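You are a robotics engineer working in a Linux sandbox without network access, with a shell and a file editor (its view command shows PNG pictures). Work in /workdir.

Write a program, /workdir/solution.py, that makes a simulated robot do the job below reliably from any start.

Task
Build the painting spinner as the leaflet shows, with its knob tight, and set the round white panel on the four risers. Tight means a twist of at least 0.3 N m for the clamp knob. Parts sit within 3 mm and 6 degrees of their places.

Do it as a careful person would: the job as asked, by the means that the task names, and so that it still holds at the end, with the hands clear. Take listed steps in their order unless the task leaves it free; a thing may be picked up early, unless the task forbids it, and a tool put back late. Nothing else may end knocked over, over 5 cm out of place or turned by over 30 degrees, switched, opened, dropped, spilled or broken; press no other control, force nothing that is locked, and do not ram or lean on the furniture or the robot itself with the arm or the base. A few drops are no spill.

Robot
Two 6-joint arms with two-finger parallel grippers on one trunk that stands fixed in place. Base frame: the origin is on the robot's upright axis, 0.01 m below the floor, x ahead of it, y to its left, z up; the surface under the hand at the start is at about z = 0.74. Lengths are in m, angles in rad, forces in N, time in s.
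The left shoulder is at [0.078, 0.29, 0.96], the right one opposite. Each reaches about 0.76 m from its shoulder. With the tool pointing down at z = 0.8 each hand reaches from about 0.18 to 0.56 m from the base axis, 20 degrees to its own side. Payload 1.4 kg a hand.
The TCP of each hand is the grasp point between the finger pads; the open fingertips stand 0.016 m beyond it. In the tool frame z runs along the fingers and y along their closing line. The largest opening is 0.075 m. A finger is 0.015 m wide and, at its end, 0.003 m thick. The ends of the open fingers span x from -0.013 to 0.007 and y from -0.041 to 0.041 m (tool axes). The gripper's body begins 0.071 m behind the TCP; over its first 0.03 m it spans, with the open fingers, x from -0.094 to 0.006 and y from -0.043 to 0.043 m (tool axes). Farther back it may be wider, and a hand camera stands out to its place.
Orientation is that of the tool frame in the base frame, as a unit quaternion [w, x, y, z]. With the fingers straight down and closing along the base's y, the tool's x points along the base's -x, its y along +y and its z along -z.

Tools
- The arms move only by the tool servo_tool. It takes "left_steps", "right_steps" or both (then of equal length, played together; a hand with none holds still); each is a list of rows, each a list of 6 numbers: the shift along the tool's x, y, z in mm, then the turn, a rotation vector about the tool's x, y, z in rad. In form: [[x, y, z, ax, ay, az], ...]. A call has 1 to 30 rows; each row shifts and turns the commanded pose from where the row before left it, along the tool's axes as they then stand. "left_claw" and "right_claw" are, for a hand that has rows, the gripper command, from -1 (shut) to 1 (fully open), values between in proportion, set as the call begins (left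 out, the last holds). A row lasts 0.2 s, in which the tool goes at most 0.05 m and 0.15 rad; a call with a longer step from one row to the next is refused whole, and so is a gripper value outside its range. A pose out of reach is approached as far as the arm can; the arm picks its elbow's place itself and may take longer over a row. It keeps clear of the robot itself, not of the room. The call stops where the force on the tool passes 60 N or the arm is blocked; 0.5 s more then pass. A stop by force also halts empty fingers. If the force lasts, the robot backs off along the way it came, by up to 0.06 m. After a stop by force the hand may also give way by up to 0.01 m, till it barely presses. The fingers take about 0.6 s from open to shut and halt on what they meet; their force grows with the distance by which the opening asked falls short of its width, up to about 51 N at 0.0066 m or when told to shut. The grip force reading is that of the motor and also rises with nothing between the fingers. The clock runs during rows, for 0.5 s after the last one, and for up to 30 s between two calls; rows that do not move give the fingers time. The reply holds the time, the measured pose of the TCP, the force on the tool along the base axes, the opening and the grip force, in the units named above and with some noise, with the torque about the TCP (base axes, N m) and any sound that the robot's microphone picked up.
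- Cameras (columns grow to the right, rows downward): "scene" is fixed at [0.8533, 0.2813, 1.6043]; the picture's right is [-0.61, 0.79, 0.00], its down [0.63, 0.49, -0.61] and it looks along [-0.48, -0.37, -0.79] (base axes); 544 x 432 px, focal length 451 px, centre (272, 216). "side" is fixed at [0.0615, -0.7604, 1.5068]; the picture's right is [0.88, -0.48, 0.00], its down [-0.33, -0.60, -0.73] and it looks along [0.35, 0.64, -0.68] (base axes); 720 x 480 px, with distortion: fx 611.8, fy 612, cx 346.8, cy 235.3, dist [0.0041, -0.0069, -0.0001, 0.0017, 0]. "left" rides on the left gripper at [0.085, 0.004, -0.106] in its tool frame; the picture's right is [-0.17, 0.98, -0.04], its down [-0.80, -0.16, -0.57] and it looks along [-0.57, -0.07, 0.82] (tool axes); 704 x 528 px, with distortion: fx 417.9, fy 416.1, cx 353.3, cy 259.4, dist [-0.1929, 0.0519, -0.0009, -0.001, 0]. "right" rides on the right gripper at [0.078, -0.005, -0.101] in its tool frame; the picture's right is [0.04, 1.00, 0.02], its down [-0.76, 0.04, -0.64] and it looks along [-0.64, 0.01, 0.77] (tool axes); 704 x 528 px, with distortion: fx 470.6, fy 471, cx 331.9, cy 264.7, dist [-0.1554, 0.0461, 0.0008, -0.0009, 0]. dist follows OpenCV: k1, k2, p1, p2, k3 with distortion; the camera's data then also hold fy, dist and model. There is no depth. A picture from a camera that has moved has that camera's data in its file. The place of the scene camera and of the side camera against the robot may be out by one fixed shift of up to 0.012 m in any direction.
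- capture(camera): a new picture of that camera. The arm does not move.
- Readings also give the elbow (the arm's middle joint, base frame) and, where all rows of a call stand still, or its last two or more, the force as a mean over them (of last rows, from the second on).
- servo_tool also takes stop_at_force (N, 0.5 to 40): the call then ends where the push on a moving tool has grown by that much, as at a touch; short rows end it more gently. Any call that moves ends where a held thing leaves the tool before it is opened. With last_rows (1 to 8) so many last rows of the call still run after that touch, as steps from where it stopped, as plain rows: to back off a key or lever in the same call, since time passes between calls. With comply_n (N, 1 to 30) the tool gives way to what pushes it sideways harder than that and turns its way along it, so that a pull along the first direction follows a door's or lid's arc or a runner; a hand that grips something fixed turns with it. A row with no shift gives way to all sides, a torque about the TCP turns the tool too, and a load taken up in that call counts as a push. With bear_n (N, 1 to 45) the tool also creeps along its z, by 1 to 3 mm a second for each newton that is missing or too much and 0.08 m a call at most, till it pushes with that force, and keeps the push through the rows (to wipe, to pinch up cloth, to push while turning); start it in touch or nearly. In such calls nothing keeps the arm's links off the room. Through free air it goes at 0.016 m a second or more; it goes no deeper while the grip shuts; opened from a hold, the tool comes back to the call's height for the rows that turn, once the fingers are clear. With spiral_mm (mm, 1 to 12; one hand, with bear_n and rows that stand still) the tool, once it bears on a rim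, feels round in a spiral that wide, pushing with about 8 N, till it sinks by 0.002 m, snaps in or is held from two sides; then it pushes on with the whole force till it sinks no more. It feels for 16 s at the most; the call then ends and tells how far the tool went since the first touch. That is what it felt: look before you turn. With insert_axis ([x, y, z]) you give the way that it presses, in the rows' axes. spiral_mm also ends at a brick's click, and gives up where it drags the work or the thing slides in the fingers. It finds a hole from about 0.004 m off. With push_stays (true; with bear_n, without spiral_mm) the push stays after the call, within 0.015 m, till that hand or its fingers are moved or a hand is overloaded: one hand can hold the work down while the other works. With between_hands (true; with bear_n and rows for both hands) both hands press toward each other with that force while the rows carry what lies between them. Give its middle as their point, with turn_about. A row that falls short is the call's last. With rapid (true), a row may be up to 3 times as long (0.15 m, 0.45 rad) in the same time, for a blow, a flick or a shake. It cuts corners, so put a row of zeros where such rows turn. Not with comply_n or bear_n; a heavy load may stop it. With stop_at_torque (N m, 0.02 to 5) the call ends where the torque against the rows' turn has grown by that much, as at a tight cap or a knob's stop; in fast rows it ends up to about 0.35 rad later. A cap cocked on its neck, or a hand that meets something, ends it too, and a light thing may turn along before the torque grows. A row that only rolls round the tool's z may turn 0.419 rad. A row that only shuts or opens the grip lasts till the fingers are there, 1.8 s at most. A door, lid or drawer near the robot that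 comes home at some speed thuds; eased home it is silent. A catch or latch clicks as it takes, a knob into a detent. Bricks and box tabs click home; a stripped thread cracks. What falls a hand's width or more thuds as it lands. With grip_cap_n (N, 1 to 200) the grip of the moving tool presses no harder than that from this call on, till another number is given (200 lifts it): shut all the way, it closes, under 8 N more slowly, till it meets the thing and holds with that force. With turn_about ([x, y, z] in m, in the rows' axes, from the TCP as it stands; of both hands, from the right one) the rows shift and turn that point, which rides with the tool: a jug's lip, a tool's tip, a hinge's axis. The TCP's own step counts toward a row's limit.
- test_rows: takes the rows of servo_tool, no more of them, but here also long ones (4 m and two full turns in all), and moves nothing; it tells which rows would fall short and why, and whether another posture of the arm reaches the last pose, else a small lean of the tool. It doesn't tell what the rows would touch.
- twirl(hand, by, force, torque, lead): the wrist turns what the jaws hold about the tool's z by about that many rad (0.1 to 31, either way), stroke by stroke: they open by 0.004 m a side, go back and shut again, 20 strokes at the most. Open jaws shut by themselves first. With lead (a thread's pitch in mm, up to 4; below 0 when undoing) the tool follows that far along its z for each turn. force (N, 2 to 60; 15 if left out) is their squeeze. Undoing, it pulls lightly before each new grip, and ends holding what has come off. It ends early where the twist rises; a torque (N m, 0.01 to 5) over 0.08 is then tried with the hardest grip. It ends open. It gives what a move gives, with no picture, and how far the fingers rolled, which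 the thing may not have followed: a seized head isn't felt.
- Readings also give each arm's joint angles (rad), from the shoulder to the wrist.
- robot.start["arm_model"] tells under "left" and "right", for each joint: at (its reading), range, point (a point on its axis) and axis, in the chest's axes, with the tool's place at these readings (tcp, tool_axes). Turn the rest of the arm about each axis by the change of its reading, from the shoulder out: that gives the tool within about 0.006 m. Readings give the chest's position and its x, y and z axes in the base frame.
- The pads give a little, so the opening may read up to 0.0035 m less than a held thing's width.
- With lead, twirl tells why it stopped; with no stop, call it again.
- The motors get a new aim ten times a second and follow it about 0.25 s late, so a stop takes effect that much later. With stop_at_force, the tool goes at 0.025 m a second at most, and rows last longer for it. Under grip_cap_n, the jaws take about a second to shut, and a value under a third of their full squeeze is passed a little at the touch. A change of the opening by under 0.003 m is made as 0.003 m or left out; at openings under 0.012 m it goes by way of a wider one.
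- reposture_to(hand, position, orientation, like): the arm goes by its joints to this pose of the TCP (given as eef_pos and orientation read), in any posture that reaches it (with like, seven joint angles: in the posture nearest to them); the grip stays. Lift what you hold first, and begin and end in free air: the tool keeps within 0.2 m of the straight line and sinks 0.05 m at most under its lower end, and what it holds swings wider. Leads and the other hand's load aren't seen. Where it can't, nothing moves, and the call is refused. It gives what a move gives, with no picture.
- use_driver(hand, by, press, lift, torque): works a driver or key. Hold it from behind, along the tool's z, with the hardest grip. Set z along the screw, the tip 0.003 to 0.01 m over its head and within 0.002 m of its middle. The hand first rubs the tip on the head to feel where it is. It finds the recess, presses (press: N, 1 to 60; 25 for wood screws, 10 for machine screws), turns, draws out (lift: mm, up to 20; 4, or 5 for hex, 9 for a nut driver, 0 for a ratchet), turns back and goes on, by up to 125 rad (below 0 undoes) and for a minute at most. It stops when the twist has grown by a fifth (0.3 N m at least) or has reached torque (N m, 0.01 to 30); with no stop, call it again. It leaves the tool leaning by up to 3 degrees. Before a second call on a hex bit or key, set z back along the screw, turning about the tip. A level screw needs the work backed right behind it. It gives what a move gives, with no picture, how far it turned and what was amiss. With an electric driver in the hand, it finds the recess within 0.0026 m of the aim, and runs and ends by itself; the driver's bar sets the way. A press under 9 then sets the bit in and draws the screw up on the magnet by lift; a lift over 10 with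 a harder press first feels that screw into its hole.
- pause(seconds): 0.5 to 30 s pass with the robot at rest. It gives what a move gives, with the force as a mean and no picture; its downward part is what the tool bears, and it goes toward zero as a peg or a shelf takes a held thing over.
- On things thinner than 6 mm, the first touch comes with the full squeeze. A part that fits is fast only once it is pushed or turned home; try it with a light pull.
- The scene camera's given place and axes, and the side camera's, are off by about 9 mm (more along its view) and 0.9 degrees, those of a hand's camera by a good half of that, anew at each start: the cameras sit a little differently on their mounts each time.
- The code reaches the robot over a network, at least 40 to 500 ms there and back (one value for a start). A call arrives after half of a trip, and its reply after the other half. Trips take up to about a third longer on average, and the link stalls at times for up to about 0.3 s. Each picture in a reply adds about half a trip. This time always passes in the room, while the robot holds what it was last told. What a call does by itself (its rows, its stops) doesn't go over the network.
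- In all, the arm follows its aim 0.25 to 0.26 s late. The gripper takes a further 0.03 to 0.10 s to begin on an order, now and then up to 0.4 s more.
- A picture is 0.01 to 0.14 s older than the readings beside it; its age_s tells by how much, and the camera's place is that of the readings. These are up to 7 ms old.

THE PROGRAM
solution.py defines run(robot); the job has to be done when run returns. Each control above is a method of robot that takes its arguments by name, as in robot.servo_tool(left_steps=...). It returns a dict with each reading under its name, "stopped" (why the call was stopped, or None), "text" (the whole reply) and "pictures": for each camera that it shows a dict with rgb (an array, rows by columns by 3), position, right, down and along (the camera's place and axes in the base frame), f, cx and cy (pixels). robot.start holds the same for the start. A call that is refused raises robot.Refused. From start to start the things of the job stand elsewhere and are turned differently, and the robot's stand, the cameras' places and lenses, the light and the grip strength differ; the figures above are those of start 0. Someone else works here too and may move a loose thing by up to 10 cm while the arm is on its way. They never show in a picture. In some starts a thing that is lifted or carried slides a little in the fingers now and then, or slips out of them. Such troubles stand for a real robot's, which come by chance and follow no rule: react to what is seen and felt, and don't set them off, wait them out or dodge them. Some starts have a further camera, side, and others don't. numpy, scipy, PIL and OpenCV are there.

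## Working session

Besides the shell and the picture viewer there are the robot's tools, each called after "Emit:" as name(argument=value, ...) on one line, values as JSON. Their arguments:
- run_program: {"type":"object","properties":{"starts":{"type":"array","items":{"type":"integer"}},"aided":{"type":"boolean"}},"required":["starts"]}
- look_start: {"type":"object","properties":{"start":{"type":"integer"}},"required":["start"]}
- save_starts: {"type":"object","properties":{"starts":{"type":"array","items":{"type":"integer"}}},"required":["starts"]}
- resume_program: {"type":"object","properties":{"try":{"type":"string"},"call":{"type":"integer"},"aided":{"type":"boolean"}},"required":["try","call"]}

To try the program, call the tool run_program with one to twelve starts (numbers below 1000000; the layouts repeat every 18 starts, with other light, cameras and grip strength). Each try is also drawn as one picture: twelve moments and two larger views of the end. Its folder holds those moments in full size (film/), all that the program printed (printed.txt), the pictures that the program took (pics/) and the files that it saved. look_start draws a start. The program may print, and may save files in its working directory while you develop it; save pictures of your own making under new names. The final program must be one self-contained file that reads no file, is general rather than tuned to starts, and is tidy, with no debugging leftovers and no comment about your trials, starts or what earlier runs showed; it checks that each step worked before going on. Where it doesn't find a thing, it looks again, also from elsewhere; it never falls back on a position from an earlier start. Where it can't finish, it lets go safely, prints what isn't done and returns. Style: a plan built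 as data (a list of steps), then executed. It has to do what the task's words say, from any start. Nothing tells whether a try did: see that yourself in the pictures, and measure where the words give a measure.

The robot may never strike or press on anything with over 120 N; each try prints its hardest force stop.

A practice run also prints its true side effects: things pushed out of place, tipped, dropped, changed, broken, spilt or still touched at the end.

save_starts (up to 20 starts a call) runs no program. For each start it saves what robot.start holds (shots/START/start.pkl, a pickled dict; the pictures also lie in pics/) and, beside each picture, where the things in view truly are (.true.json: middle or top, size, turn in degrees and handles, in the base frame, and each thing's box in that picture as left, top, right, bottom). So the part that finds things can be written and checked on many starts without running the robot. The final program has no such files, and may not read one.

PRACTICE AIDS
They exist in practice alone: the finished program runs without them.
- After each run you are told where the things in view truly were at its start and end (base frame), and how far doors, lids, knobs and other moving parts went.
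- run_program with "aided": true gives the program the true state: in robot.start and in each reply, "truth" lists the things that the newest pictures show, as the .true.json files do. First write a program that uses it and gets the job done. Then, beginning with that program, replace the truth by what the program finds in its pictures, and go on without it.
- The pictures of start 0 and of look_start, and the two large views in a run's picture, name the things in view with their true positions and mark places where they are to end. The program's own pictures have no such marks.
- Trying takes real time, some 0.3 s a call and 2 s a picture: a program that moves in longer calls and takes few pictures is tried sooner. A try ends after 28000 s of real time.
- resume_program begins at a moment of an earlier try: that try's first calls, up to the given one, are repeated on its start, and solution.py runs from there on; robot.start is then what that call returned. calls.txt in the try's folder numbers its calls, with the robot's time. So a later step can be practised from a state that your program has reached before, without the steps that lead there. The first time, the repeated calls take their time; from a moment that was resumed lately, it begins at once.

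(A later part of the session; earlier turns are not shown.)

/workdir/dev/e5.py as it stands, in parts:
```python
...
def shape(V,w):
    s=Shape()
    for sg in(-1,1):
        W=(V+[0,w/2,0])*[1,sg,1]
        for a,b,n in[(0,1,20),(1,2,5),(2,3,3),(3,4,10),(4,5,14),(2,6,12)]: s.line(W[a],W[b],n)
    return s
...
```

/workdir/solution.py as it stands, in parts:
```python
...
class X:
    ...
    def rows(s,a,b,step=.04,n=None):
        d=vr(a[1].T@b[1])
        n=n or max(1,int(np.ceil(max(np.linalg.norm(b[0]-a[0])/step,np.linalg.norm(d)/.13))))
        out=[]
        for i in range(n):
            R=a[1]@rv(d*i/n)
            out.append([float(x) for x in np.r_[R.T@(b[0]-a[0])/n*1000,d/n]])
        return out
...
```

```bash
mkdir -p /workdir/src && cd /workdir && df -h /workdir | tail -1 && grep -a "reach" runs/003_start0/printed.txt | grep -av unreach | cut -c1-500; cat > src/10_base.py <<'E'
"""Builds the painting spinner with two arms, guided by the cameras on the hands.

Lengths are in mm and angles in rad; a pose is a 4 x 4 matrix in the base frame.
"""
from dataclasses import dataclass
from itertools import product

import cv2
import numpy as np
from scipy.spatial import ConvexHull
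from scipy.spatial.transform import Rotation

X, Y, Z = np.eye(3)
DEG = np.pi / 180
norm = np.linalg.norm


class Trouble(Exception):
    """A step did not work out."""


# ---------------------------------------------------------------- poses

def pose(shift=(0, 0, 0), turn=(0, 0, 0)):
    """Pose (or stack of poses) from a shift and a rotation vector."""
    shift, turn = np.broadcast_arrays(np.asarray(shift, float), np.asarray(turn, float))
    out = np.zeros(shift.shape[:-1] + (4, 4))
    rotation = Rotation.from_rotvec(turn.reshape(-1, 3).copy()).as_matrix()
    out[..., :3, :3] = rotation.reshape(turn.shape + (3,))
    out[..., :3, 3] = shift
    out[..., 3, 3] = 1
    return out


def twist(six):
    return pose(six[..., :3], six[..., 3:])


def untwist(at):
    turn = Rotation.from_matrix(at[..., :3, :3].reshape(-1, 3, 3)).as_rotvec()
    return np.concatenate([at[..., :3, 3], turn.reshape(at.shape[:-2] + (3,))], -1)


def inverse(at):
    return np.linalg.inv(at)


def carry(at, points):
    """Points (n x 3) moved by a pose, or by each of a stack of poses."""
    return points @ np.swapaxes(at[..., :3, :3], -1, -2) + at[..., None, :3, 3]


def place(at):
    return at[..., :3, 3]


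def about(point, turn):
    """The pose that turns the world about a point."""
    return pose(point, turn) @ pose(-np.asarray(point))


def unit(v):
    return v / np.maximum(norm(v, axis=-1, keepdims=True), 1e-12)


def dot(a, b):
    return (a * b).sum(-1)


def wrap(angle, period=2 * np.pi):
    return (angle + period / 2) % period - period / 2


def heading(v):
    return np.arctan2(v[..., 1], v[..., 0])


def level(angle):
    """Level unit vector with this heading."""
    return np.stack([np.cos(angle), np.sin(angle), np.zeros_like(angle, float)], -1)


def tilt(at):
    return np.arccos(np.clip(at[..., 2, 2], -1, 1))


def grid(*axes):
    return np.stack(np.meshgrid(*axes, indexing="ij"), -1).reshape(-1, len(axes)).astype(float)


def span(reach, step):
    """Evenly spaced values from -reach to reach, zero among them."""
    count = int(round(reach / step))
    return np.arange(-count, count + 1) * step

E
cat > src/20_kin.py <<'E'

# ---------------------------------------------------------------- kinematics

class Kinematics:
    """An arm's geometry, and the errors by which its hand is not where the motors say."""

    # Expected size of the errors: joint zeros, joint sag, place of the arm, place of the hand.
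    ERROR_SIZE = np.r_[np.array([1, 1.5, 1.5, 3, 2.5, 2]) * DEG,
                       np.array([.001, .1, .15, .6, .6, .3]) * DEG,
                       [8] * 3, [.4 * DEG] * 3, [1] * 3, [.4 * DEG] * 3]
    LINK_WEIGHTS = np.array([0, 14, 10, 8, 0, 10])

    def __init__(self, start, side):
        model = start["arm_model"][side]
        chest = pose(np.array(start["chest position"]) * 1000)
        chest[:3, :3] = np.array(start["chest axes"]).T
        real = np.ptp(model["range"], axis=1) > 0
        self.zero = np.array(model["at"])[real]
        self.limits = np.array(model["range"])[real]
        self.points = carry(chest, np.array(model["point"])[real] * 1000)
        self.axes = unit(np.array(model["axis"])[real] @ chest[:3, :3].T)
        tool = pose(np.array(model["tcp"]) * 1000)
        tool[:3, :3] = np.array(model["tool_axes"]).T
        self.tool = twist(untwist(chest @ tool))
        self.root, shoulder, elbow, wrist = self.points[:4]
        knuckle = self.points[5] + self.axes[5] * dot(self.points[4] - self.points[5], self.axes[5])
        self.knuckle = carry(inverse(self.tool), knuckle[None])
        self.shoulder = norm((shoulder - self.root)[:2]), shoulder[2]
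        self.lengths = norm(elbow - shoulder), norm(wrist - elbow), norm(knuckle - wrist)
        across = np.cross(Z, level(heading(knuckle - self.root)))
        along = self.tool[:3, 2]
        self.signs = np.sign(dot(self.axes, np.array(
            [Z, across, across, across, np.cross(along, across), along])))
        self.zero_angles = self.angles(self.tool)
        self.errors = np.zeros(len(self.ERROR_SIZE))

    def angles(self, at):
        """Heading, shoulder, elbow, wrist pitch, sideways lean and roll for a tool pose."""
        upper, fore, stub = self.lengths
        knuckle = carry(at, self.knuckle)[..., 0, :]
        along = at[..., :3, 2]
        azimuth = heading(knuckle - self.root)
        out = level(azimuth)
        across = np.cross(Z, out)
        pitch = np.pi - np.arctan2(dot(along, out), -along[..., 2])
        far = dot(knuckle - self.root, out) - self.shoulder[0] - stub * np.sin(pitch)
        high = knuckle[..., 2] - self.shoulder[1] - stub * np.cos(pitch)
        cosine = (far ** 2 + high ** 2 - upper ** 2 - fore ** 2) / (2 * upper * fore)
        elbow = np.arccos(np.clip(cosine, -1, 1))
        shoulder = np.arctan2(far, high) - np.arctan2(fore * np.sin(elbow), upper + fore * np.cos(elbow))
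        hinge = unit(np.cross(along, across))
        roll = np.arctan2(dot(at[..., :3, 1], hinge), -dot(at[..., :3, 0], hinge))
        lean = np.arcsin(np.clip(dot(along, across), -1, 1))
        return np.stack([azimuth, shoulder, elbow, pitch - shoulder - elbow, lean, roll], -1)

    def joints(self, at):
        return self.zero + self.signs * (self.angles(at) - self.zero_angles)

    def slack(self, q):
        """How far the joints are from their ends and the elbow from being straight."""
        bend = self.signs[2] * (q[..., 2] - self.zero[2]) + self.zero_angles[2]
        ends = np.minimum(q - self.limits[:, 0], self.limits[:, 1] - q).min(-1)
        return np.minimum(ends, (bend - .2) / 2)

    def chain(self, q):
        """Tool pose, and each joint's point and axis."""
        total, points, axes = np.broadcast_to(np.eye(4), q.shape[:-1] + (4, 4)), [], []
        turns = about(self.points, self.axes * (q - self.zero)[..., None])
        for i in range(6):
            points.append(carry(total, self.points[i:i + 1])[..., 0, :])
            axes.append(total[..., :3, :3] @ self.axes[i])
            total = total @ turns[..., i, :, :]
        return total @ self.tool, np.stack(points, -2), np.stack(axes, -2)

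    def forward(self, q):
        return self.chain(q)[0]

    def truly(self, read, errors=None):
        """Where the hand is when the motors read this pose."""
        errors = self.errors if errors is None else errors
        q = self.joints(read)
        tool, points, axes = self.chain(q)
        ends = np.concatenate([points[..., 1:, :], place(tool)[..., None, :]], -2)
        levers = ((points + ends) / 2)[..., None, :, :] - points[..., :, None, :]
        loads = np.triu(np.ones((6, 6))) * self.LINK_WEIGHTS / 1000
        torques = dot(np.cross((levers * loads[..., None]).sum(-2), -Z), axes)
        bent = self.forward(q + errors[..., :6] + errors[..., 6:12] * torques)
        return (pose(self.root) @ twist(errors[..., 12:18]) @ pose(-self.root)
                @ bent @ inverse(tool) @ read @ twist(errors[..., 18:]))

    def reading_for(self, true):
        """What the motors have to read for the hand to be at this pose."""
        read = true
        for _ in range(3):
            read = read @ inverse(self.truly(read)) @ true
        return read

E
cat src/10_base.py src/20_kin.py > solution.py; cat >> solution.py <<'E'
def run(robot):
    np.set_printoptions(precision=1,suppress=True,linewidth=200)
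    h='right'; k=Kinematics(robot.start,h); S=dict(cmd=k.tool)
    def send(P,tag,**kw):
        P=np.array(P); rows=untwist(inverse(np.concatenate([S['cmd'][None],P[:-1]]))@P)
        r=robot.servo_tool(right_steps=rows.tolist(),**kw); dq=k.joints(P[-1])-k.joints(S['cmd']); S['cmd']=P[-1]
        q=np.array(r[h+'_joint angles'])[[0,1,3,4,5,6]]
        print('%-7s'%tag,'t%.1f'%r['time_s'],'dq',(dq*1e3).round().astype(int),'lag',((k.joints(P[-1])-q)*1e3).round().astype(int),'err',np.array(r[h+'_eef_pos'])*1e3-place(P[-1]),[a for a in r if 'reach' in a] or '')
    def line(d,n,tag):
        t=np.arange(1,n+1)/n; send(pose((1-np.cos(np.pi*t))[:,None]/2*np.array(d))@S['cmd'],tag)
    def dither(a,n,tag,rep=1):
        q=k.joints(S['cmd']); A=np.repeat([(-1)**i*(1-i/n) for i in range(n+1)],rep)
        send(k.forward(q+A[:,None]*np.array(a)/1e3),tag)
    T=pose([430,-300,930])@pose(turn=-Y*15*DEG)@pose(turn=Y*np.pi)
    q0,q1=k.joints(S['cmd']),k.joints(T); print(untwist(inverse(T)@k.forward(q1))*100,k.slack(q1))
    t=np.arange(1,19)/18; send(k.forward(q0+(q1-q0)*(1-np.cos(np.pi*t))[:,None]/2),'go')
    line([0,0,-30],6,'down30'); line([0,0,0],4,'wait')
    for i in range(3): line([0,0,-3],2,'down3')
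    line([2,0,-2],2,'x+2'); line([0,0,-3],2,'down3'); line([-2,0,-2],2,'x-2'); line([0,0,-3],2,'down3')
    line([0,2,0],2,'y+2');line([0,2,0],2,'y+2');line([0,2,0],2,'y+2');line([0,-2,0],2,'y-2');line([0,-2,0],2,'y-2');line([0,-2,0],2,'y-2')
    for a,n,rep in[([12,12,-20,20,15,15],6,1),([12,12,-20,20,15,15],5,2),([12,12,20,20,15,15],8,1)]:
        line([10,10,20],5,'up'); dither(a,n,'dith',rep); line([-10,-10,-20],5,'down'); dither(a,n,'dith',rep)
    line([0,0,0],10,'wait')
E
```

```text
/dev/vda        252G  1.7G   80G   3% /
left t 45.7 cmd [0.2816 0.0494 0.7862] err mm [-23.9  33.5  64.8] deg [-20.25 -17.34   0.14] F [-0.7, 1.1, 0.2] None [('left hand out of reach, approached as far as the arm can', 'row 2 (row 2: the arm would meet the other arm; short by 0.017 m and 0.105 rad)')]
```

Emit:
run_program(starts=[0,4,9])

```text
start 0: the program ran to its end; ended at 50 s after 29 calls; force stops 0; side effects: none; picture: runs/005_start0/film.png
truly, at the start (base frame, m): spacer collar middle [0.31, 0.21, 0.762], turned -139.0 degrees; ball bearing middle [0.575, 0.118, 0.761], turned -116.0 degrees; drip shield middle [0.402, 0.273, 0.745], turned -113.0 degrees; spinner hub middle [0.524, 0.235, 0.784], turned -151.0 degrees; wide washer middle [0.403, 0.102, 0.77], turned -97.0 degrees; spinner arm middle [0.454, -0.03, 0.762], turned -170.0 degrees; spinner arm middle [0.44, 0.025, 0.762], turned -170.0 degrees; panel riser middle [0.363, -0.305, 0.783], turned -17.0 degrees; panel riser middle [0.415, -0.3, 0.783], turned 21.0 degrees; panel riser middle [0.467, -0.295, 0.783], turned 154.0 degrees; panel riser middle [0.519, -0.291, 0.783], turned -67.0 degrees; round painting panel middle [0.501, -0.424, 0.813], turned -15.0 degrees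; clamp knob middle [0.263, 0.065, 0.756], turned 131.0 degrees; spinner foot middle [0.464, -0.158, 0.796], turned -85.0 degrees; spinner work board middle [0.455, -0.159, 0.773], turned -85.0 degrees
truly, at the end (base frame, m): spacer collar middle [0.31, 0.21, 0.762], turned -139.0 degrees; ball bearing middle [0.575, 0.118, 0.761], turned -116.0 degrees; drip shield middle [0.402, 0.273, 0.745], turned -113.0 degrees; spinner hub middle [0.524, 0.235, 0.784], turned -151.0 degrees; wide washer middle [0.403, 0.102, 0.77], turned -97.0 degrees; spinner arm middle [0.454, -0.03, 0.762], turned -170.0 degrees; spinner arm middle [0.44, 0.025, 0.762], turned -170.0 degrees; panel riser middle [0.363, -0.305, 0.783], turned -17.0 degrees; panel riser middle [0.415, -0.3, 0.783], turned 21.0 degrees; panel riser middle [0.467, -0.295, 0.783], turned 154.0 degrees; panel riser middle [0.519, -0.291, 0.783], turned -67.0 degrees; round painting panel middle [0.501, -0.424, 0.813], turned -15.0 degrees; clamp knob middle [0.263, 0.065, 0.756], turned 131.0 degrees; spinner work board middle [0.455, -0.159, 0.773], turned -85.0 degrees; spinner foot middle [0.464, -0.158, 0.796], turned -85.0 degrees; spinner leaflet middle [0.761, -0.13, 0.872], turned -91.0 degrees
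0329
go      t4.2 dq [-570  -14  184 -432   -4 -566] lag [  0   1  -1  -7  -2 -10] err [-1.8  0.5  0. ] 
down30  t6.1 dq [   0   24   90 -114    0    0] lag [  2   0   9 -13  -2  -2] err [-0.3 -1.1  2.1] 
wait    t7.6 dq [0 0 0 0 0 0] lag [  2   0   9 -13  -2  -2] err [-0.3 -1.1  2.1] 
down3   t8.6 dq [  0   3   8 -11   0   0] lag [  0  -2  11 -12  -2  -2] err [ 0.4 -0.3  1.8] 
down3   t9.7 dq [  0   3   8 -11   0   0] lag [  0  -3   9 -10  -2  -2] err [ 0.2 -0.2  1.3] 
down3   t10.8 dq [  0   3   8 -11   0   0] lag [ -2  -1  10 -13  -2  -3] err [0.4 0.3 2.2] 
x+2     t11.9 dq [ 0  9 -5 -5  0  0] lag [  0   3   6 -12  -2  -2] err [-1.2  0.   2.1] 
down3   t12.9 dq [  0   3   8 -11   0   0] lag [  2   3   4 -11  -2  -2] err [-1.  -0.3  2. ] 
x-2     t14.0 dq [  0  -5  15 -10   0   0] lag [ 2 -1  7 -7 -2 -2] err [-0.  -1.2  1. ] 
down3   t15.1 dq [  0   4   7 -11   0   0] lag [ 2 -2  5 -7 -2 -3] err [-0.4 -0.7  0.8] 
y+2     t16.2 dq [5 0 0 0 1 5] lag [ 4  0 -1 -7 -1  2] err [-1.9 -1.5  0. ] 
y+2     t17.2 dq [5 0 0 0 1 5] lag [ 2  0  1 -7  1  6] err [-1.8 -0.4 -0.1] 
y+2     t18.3 dq [5 0 0 0 1 5] lag [ 0  1  1 -6  2  6] err [-1.4 -0.3 -0.2] 
y-2     t19.4 dq [-5  0  0  0 -1 -5] lag [-1  0 -1 -7  1  1] err [-1.6  0.9 -0.1] 
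y-2     t20.4 dq [-5  0  0  0 -1 -5] lag [-4  0 -1 -7 -1 -5] err [-1.7  1.8 -0.3] 
y-2     t21.5 dq [-5  0  0  0 -1 -5] lag [-2  0  3 -7 -2 -7] err [-0.4  0.7  0.5] 
up      t23.2 dq [  26   15 -104   89    7   25] lag [ 2 -1  4 -2  5  5] err [0.4 0.2 0.7] 
dith    t25.4 dq [0 0 0 0 0 0] lag [ 2 -1  0 -2  2  2] err [-0.6 -0.2  0. ] 
down    t27.1 dq [-26 -15 104 -89  -7 -25] lag [  2  -4   6 -11  -3  -2] err [-0.4 -1.2  0.6] 
dith    t29.2 dq [0 0 0 0 0 0] lag [ 0  3  1 -9  0  2] err [-1.4  0.1  1.4] 
up      t30.8 dq [  26   15 -104   89    7   25] lag [ 2  1  2 -2  5  5] err [ 0.4 -0.4  1. ] 
dith    t33.9 dq [0 0 0 0 0 0] lag [ 0 -1 -2 -2  0  0] err [-0.7 -0.3 -0.8] 
down    t35.6 dq [-26 -15 104 -89  -7 -25] lag [ 0 -4  5 -9 -5 -5] err [-1.2 -0.7 -0.8] 
dith    t38.6 dq [0 0 0 0 0 0] lag [ 0 -2  5 -9 -2  0] err [-0.4 -0.5  0.2] 
up      t40.3 dq [  26   15 -104   89    7   25] lag [-2 -3  5 -4  4  3] err [0.6 1.  0.3] 
dith    t42.8 dq [0 0 0 0 0 0] lag [ 3  0  2 -2  2  2] err [ 0.2 -1.2  0.1] 
down    t44.4 dq [-26 -15 104 -89  -7 -25] lag [-2 -7  5 -5 -3 -9] err [-0.2  0.3 -1. ] 
dith    t46.9 dq [0 0 0 0 0 0] lag [ 2  3 -6  0 -2  0] err [-1.6 -1.2 -0.5] 
wait    t49.6 dq [0 0 0 0 0 0] lag [ 2  3 -6  0 -2  0] err [-1.6 -1.2 -0.5]

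start 4: the program ran to its end; ended at 56 s after 29 calls; force stops 0; side effects: none; picture: runs/005_start4/film.png
truly, at the start (base frame, m): spacer collar middle [0.616, 0.225, 0.744], turned -126.0 degrees; ball bearing middle [0.546, 0.163, 0.742], turned 19.0 degrees; drip shield middle [0.508, 0.282, 0.741], turned 157.0 degrees; spinner hub middle [0.584, 0.303, 0.766], turned 95.0 degrees; wide washer middle [0.49, 0.189, 0.751], turned 93.0 degrees; spinner arm middle [0.524, 0.045, 0.743], turned 175.0 degrees; spinner arm middle [0.507, 0.113, 0.743], turned -172.0 degrees; panel riser middle [0.406, -0.224, 0.765], turned 45.0 degrees; panel riser middle [0.46, -0.224, 0.765], turned 54.0 degrees; panel riser middle [0.514, -0.225, 0.765], turned -102.0 degrees; panel riser middle [0.567, -0.226, 0.765], turned 2.0 degrees; round painting panel middle [0.543, -0.363, 0.795], turned -65.0 degrees; clamp knob middle [0.705, 0.191, 0.728], turned -146.0 degrees; spinner foot middle [0.525, -0.084, 0.779], turned -91.0 degrees; spinner work board middle [0.515, -0.084, 0.755], turned -91.0 degrees
truly, at the end (base frame, m): spacer collar middle [0.616, 0.225, 0.744], turned -126.0 degrees; ball bearing middle [0.546, 0.163, 0.742], turned 19.0 degrees; drip shield middle [0.508, 0.282, 0.741], turned 157.0 degrees; spinner hub middle [0.584, 0.303, 0.766], turned 95.0 degrees; wide washer middle [0.49, 0.189, 0.751], turned 93.0 degrees; spinner arm middle [0.524, 0.045, 0.743], turned 175.0 degrees; spinner arm middle [0.507, 0.113, 0.743], turned -172.0 degrees; panel riser middle [0.406, -0.224, 0.765], turned 45.0 degrees; panel riser middle [0.46, -0.224, 0.765], turned 54.0 degrees; panel riser middle [0.514, -0.225, 0.765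], turned -102.0 degrees; panel riser middle [0.567, -0.226, 0.765], turned 2.0 degrees; round painting panel middle [0.543, -0.363, 0.795], turned -65.0 degrees; clamp knob middle [0.705, 0.191, 0.728], turned -146.0 degrees; spinner work board middle [0.515, -0.084, 0.755], turned -91.0 degrees; spinner foot middle [0.525, -0.084, 0.779], turned -91.0 degrees
636724
go      t4.3 dq [ 448  220 -181 -300   -9  443] lag [ 1  0  2 -7  0  2] err [-1.3 -0.7  0.2] 
down30  t6.4 dq [   0   24   90 -114    0    0] lag [ 1 -1  3 -7  0  2] err [-0.9 -1.1  0.2] 
wait    t8.1 dq [0 0 0 0 0 0] lag [ 1 -1  3 -7  0  2] err [-0.9 -1.1  0.2] 
down3   t9.4 dq [  0   3   8 -11   0   0] lag [  2   0   8 -12   0   2] err [-0.2 -1.4  1.3] 
down3   t10.6 dq [  0   3   8 -11   0   0] lag [  2   0  11 -14   0   2] err [-0.  -1.5  2.4] 
down3   t11.9 dq [  0   3   8 -11   0   0] lag [  2  -2  10 -13   0   2] err [ 0.4 -1.4  1.9] 
x+2     t13.3 dq [ 0  9 -5 -5  0  0] lag [  2   1   3 -11   0   2] err [-1.3 -1.6  0.6] 
down3   t14.6 dq [  0   3   8 -11   0   0] lag [ 1 -2  8 -9  0  2] err [ 0.1 -0.7  0.9] 
x-2     t15.8 dq [  0  -5  15 -10   0   0] lag [ -1  -5   7 -12   0   2] err [-0.8 -0.6 -0.1] 
down3   t17.1 dq [  0   4   7 -11   0   0] lag [  1  -3   4 -10   0   2] err [-1.1 -0.6  0.2] 
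y+2     t18.4 dq [5 0 0 0 1 5] lag [ 3 -1  2 -8  1  5] err [-1.5 -1.  -0.5] 
y+2     t19.6 dq [5 0 0 0 1 5] lag [ 1 -3  7 -8  1  5] err [-0.3 -0.6  0.2] 
y+2     t20.9 dq [5 0 0 0 1 5] lag [ 2 -3  7 -8  2  6] err [-0.  -0.9  0.5] 
y-2     t22.2 dq [-5  0  0  0 -1 -5] lag [ 1 -3  5 -8  3  3] err [-0.4 -0.5  0.4] 
y-2     t23.6 dq [-5  0  0  0 -1 -5] lag [ 3 -3  4 -8  1 -2] err [-0.8 -1.   0.1] 
y-2     t24.8 dq [-5  0  0  0 -1 -5] lag [ 2 -3  4 -8  0 -2] err [-0.7 -1.1  0. ] 
up      t26.7 dq [  26   15 -104   89    7   25] lag [ 2  4 -1  2  5  6] err [ 0.6 -0.1  0.9] 
dith    t29.1 dq [0 0 0 0 0 0] lag [ 0 -2  1 -2 -3 -1] err [ 0.3 -0.6 -0.1] 
down    t30.9 dq [-26 -15 104 -89  -7 -25] lag [ 1  1 -5 -1 -7 -3] err [-1.6 -1.3 -0.5] 
dith    t33.2 dq [0 0 0 0 0 0] lag [-1  3 -2 -5 -3 -3] err [-1.1 -0.5  0.6] 
up      t35.1 dq [  26   15 -104   89    7   25] lag [ 3  5 -3  3  4  6] err [-0.  -1.1  0.6] 
dith    t38.5 dq [0 0 0 0 0 0] lag [ 0  2  5 -5 -3  2] err [ 0.3 -0.3  1.7] 
down    t40.5 dq [-26 -15 104 -89  -7 -25] lag [ -3  -4   9 -14  -7  -4] err [-0.5 -0.6  0.7] 
dith    t43.7 dq [0 0 0 0 0 0] lag [ 1 -3 -2 -2  2  2] err [-0.8 -0.1 -0.8] 
up      t45.6 dq [  26   15 -104   89    7   25] lag [ 3 -2  7 -4  9  8] err [ 1.5 -0.3  0.8] 
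dith    t48.3 dq [0 0 0 0 0 0] lag [ 0  0  4 -5 -2 -1] err [-0.2 -0.1  0.7] 
down    t50.2 dq [-26 -15 104 -89  -7 -25] lag [-1 -1  4 -7 -5 -6] err [-0.5 -0.4  0.2] 
dith    t52.9 dq [0 0 0 0 0 0] lag [ 2  1  0 -2 -2  1] err [ 0.3 -1.3  0.4] 
wait    t55.8 dq [0 0 0 0 0 0] lag [ 1  1 -2 -2 -2  1] err [-0.6 -1.1 -0.3]

start 9: the program ran to its end; ended at 47 s after 29 calls; force stops 0; side effects: none; picture: runs/005_start9/film.png
truly, at the start (base frame, m): spacer collar middle [0.654, 0.186, 0.749], turned -92.0 degrees; ball bearing middle [0.39, 0.114, 0.755], turned -4.0 degrees; drip shield middle [0.408, 0.252, 0.754], turned -153.0 degrees; spinner hub middle [0.593, 0.164, 0.78], turned -24.0 degrees; wide washer middle [0.448, 0.111, 0.765], turned 83.0 degrees; spinner arm middle [0.439, -0.067, 0.756], turned -154.0 degrees; spinner arm middle [0.496, 0.047, 0.756], turned -163.0 degrees; panel riser middle [0.394, -0.315, 0.778], turned -94.0 degrees; panel riser middle [0.449, -0.312, 0.778], turned -121.0 degrees; panel riser middle [0.503, -0.308, 0.778], turned -73.0 degrees; panel riser middle [0.558, -0.305, 0.778], turned -133.0 degrees; round painting panel middle [0.536, -0.454, 0.81], turned -43.0 degrees; clamp knob middle [0.331, 0.082, 0.758], turned -149.0 degrees
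truly, at the end (base frame, m): spacer collar middle [0.654, 0.186, 0.749], turned -92.0 degrees; ball bearing middle [0.39, 0.114, 0.755], turned -4.0 degrees; drip shield middle [0.408, 0.252, 0.754], turned -153.0 degrees; spinner hub middle [0.593, 0.164, 0.78], turned -24.0 degrees; wide washer middle [0.448, 0.111, 0.765], turned 83.0 degrees; spinner arm middle [0.439, -0.067, 0.756], turned -154.0 degrees; spinner arm middle [0.496, 0.047, 0.756], turned -163.0 degrees; panel riser middle [0.394, -0.315, 0.778], turned -94.0 degrees; panel riser middle [0.449, -0.312, 0.778], turned -121.0 degrees; panel riser middle [0.503, -0.308, 0.778], turned -73.0 degrees; panel riser middle [0.558, -0.305, 0.778], turned -133.0 degrees; round painting panel middle [0.536, -0.454, 0.81], turned -43.0 degrees; clamp knob middle [0.331, 0.082, 0.758], turned -149.0 degrees; spinner work board middle [0.495, -0.165, 0.769], turned -87.0 degrees; spinner foot middle [0.505, -0.165, 0.793], turned -87.0 degrees; spinner leaflet middle [0.792, -0.16, 0.858], turned -92.0 degrees
[ 0.3 -2.1  1.7  0.  -0.  -0. ] 0.6049288772329665
go      t4.2 dq [ 581  211  124 -591   -9  575] lag [ 2  1  2 -4  0  5] err [-0.5 -0.4  0.9] 
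down30  t6.0 dq [   0   24   90 -114    0    0] lag [-2  3  2 -6  0  2] err [-0.1  0.5  1. ] 
wait    t7.4 dq [0 0 0 0 0 0] lag [-2  3  2 -6  0  2] err [-0.2  0.5  0.9] 
down3   t8.3 dq [  0   3   8 -11   0   0] lag [-2  4  1 -6  0  2] err [-0.9  0.4  0.8] 
down3   t9.3 dq [  0   3   8 -11   0   0] lag [ 0  5  2 -5  0  2] err [-0.3  0.1  1.4] 
down3   t10.3 dq [  0   3   8 -11   0   0] lag [ 0  1  5 -6  0  2] err [0.2 0.3 1.7] 
x+2     t11.3 dq [ 0  9 -5 -5  0  0] lag [ 0  1  0 -4  0  2] err [-1.   0.1  0.5] 
down3   t12.3 dq [  0   3   8 -11   0   0] lag [-2  4  6 -9  0  2] err [-0.3  0.4  2.3] 
x-2     t13.2 dq [  0  -5  15 -10   0   0] lag [-2 -1  4 -5  0  2] err [-0.1  0.5  0.6] 
down3   t14.2 dq [  0   4   7 -11   0   0] lag [-2  3  3 -7  0  2] err [-0.3  0.6  1.2] 
y+2     t15.2 dq [5 0 0 0 1 5] lag [ 2  1  5 -7  1  5] err [-0.4 -0.4  0.9] 
y+2     t16.2 dq [5 0 0 0 1 5] lag [ 1  1  1 -4  1  5] err [-0.8 -0.3  0.3] 
y+2     t17.3 dq [5 0 0 0 1 5] lag [-3  1  4 -4  1  1] err [0.1 1.  0.8] 
y-2     t18.3 dq [-5  0  0  0 -1 -5] lag [ 1  1  5 -4  1 -2] err [0.3 0.3 1. ] 
y-2     t19.2 dq [-5  0  0  0 -1 -5] lag [-2  1  5 -5 -1 -7] err [0.2 0.8 0.9] 
y-2     t20.2 dq [-5  0  0  0 -1 -5] lag [-3 -1  5 -5 -2 -7] err [0.7 1.2 0.7] 
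up      t21.8 dq [  26   15 -104   89    7   25] lag [0 2 2 0 4 4] err [0.7 0.3 1.3] 
dith    t23.8 dq [0 0 0 0 0 0] lag [ 0  0  7 -5  2 -1] err [0.8 0.5 1.2] 
down    t25.4 dq [-26 -15 104 -89  -7 -25] lag [ -3  -8  12 -12  -3  -7] err [0.6 0.7 0. ] 
dith    t27.4 dq [0 0 0 0 0 0] lag [ 0  1  3 -2  2  0] err [0.7 0.2 0.8] 
up      t28.9 dq [  26   15 -104   89    7   25] lag [ 2  9 -5  2  5  4] err [-0.8  0.2  1.8] 
dith    t31.9 dq [0 0 0 0 0 0] lag [ 0 -2  7 -5  0  1] err [1.  0.4 1.5] 
down    t33.5 dq [-26 -15 104 -89  -7 -25] lag [ -2  -8  13 -12  -3  -7] err [ 0.4  0.4 -0.3] 
dith    t36.5 dq [0 0 0 0 0 0] lag [ 0  1  5 -7  0  2] err [0.3 0.3 1.4] 
up      t38.1 dq [  26   15 -104   89    7   25] lag [ 0  5 -5  3  5  4] err [-0.1  0.7  0.8] 
dith    t40.5 dq [0 0 0 0 0 0] lag [ 3 -2  5 -4  2  4] err [ 0.3 -1.1  0.6] 
down    t42.1 dq [-26 -15 104 -89  -7 -25] lag [ 2 -1  3 -7 -3 -3] err [-0.7 -1.   0.3] 
dith    t44.4 dq [0 0 0 0 0 0] lag [ 2  1  3 -4  0  2] err [ 0.3 -1.1  0.7] 
wait    t47.0 dq [0 0 0 0 0 0] lag [ 2  1  3 -4  0  2] err [ 0.2 -1.1  0.7]
```

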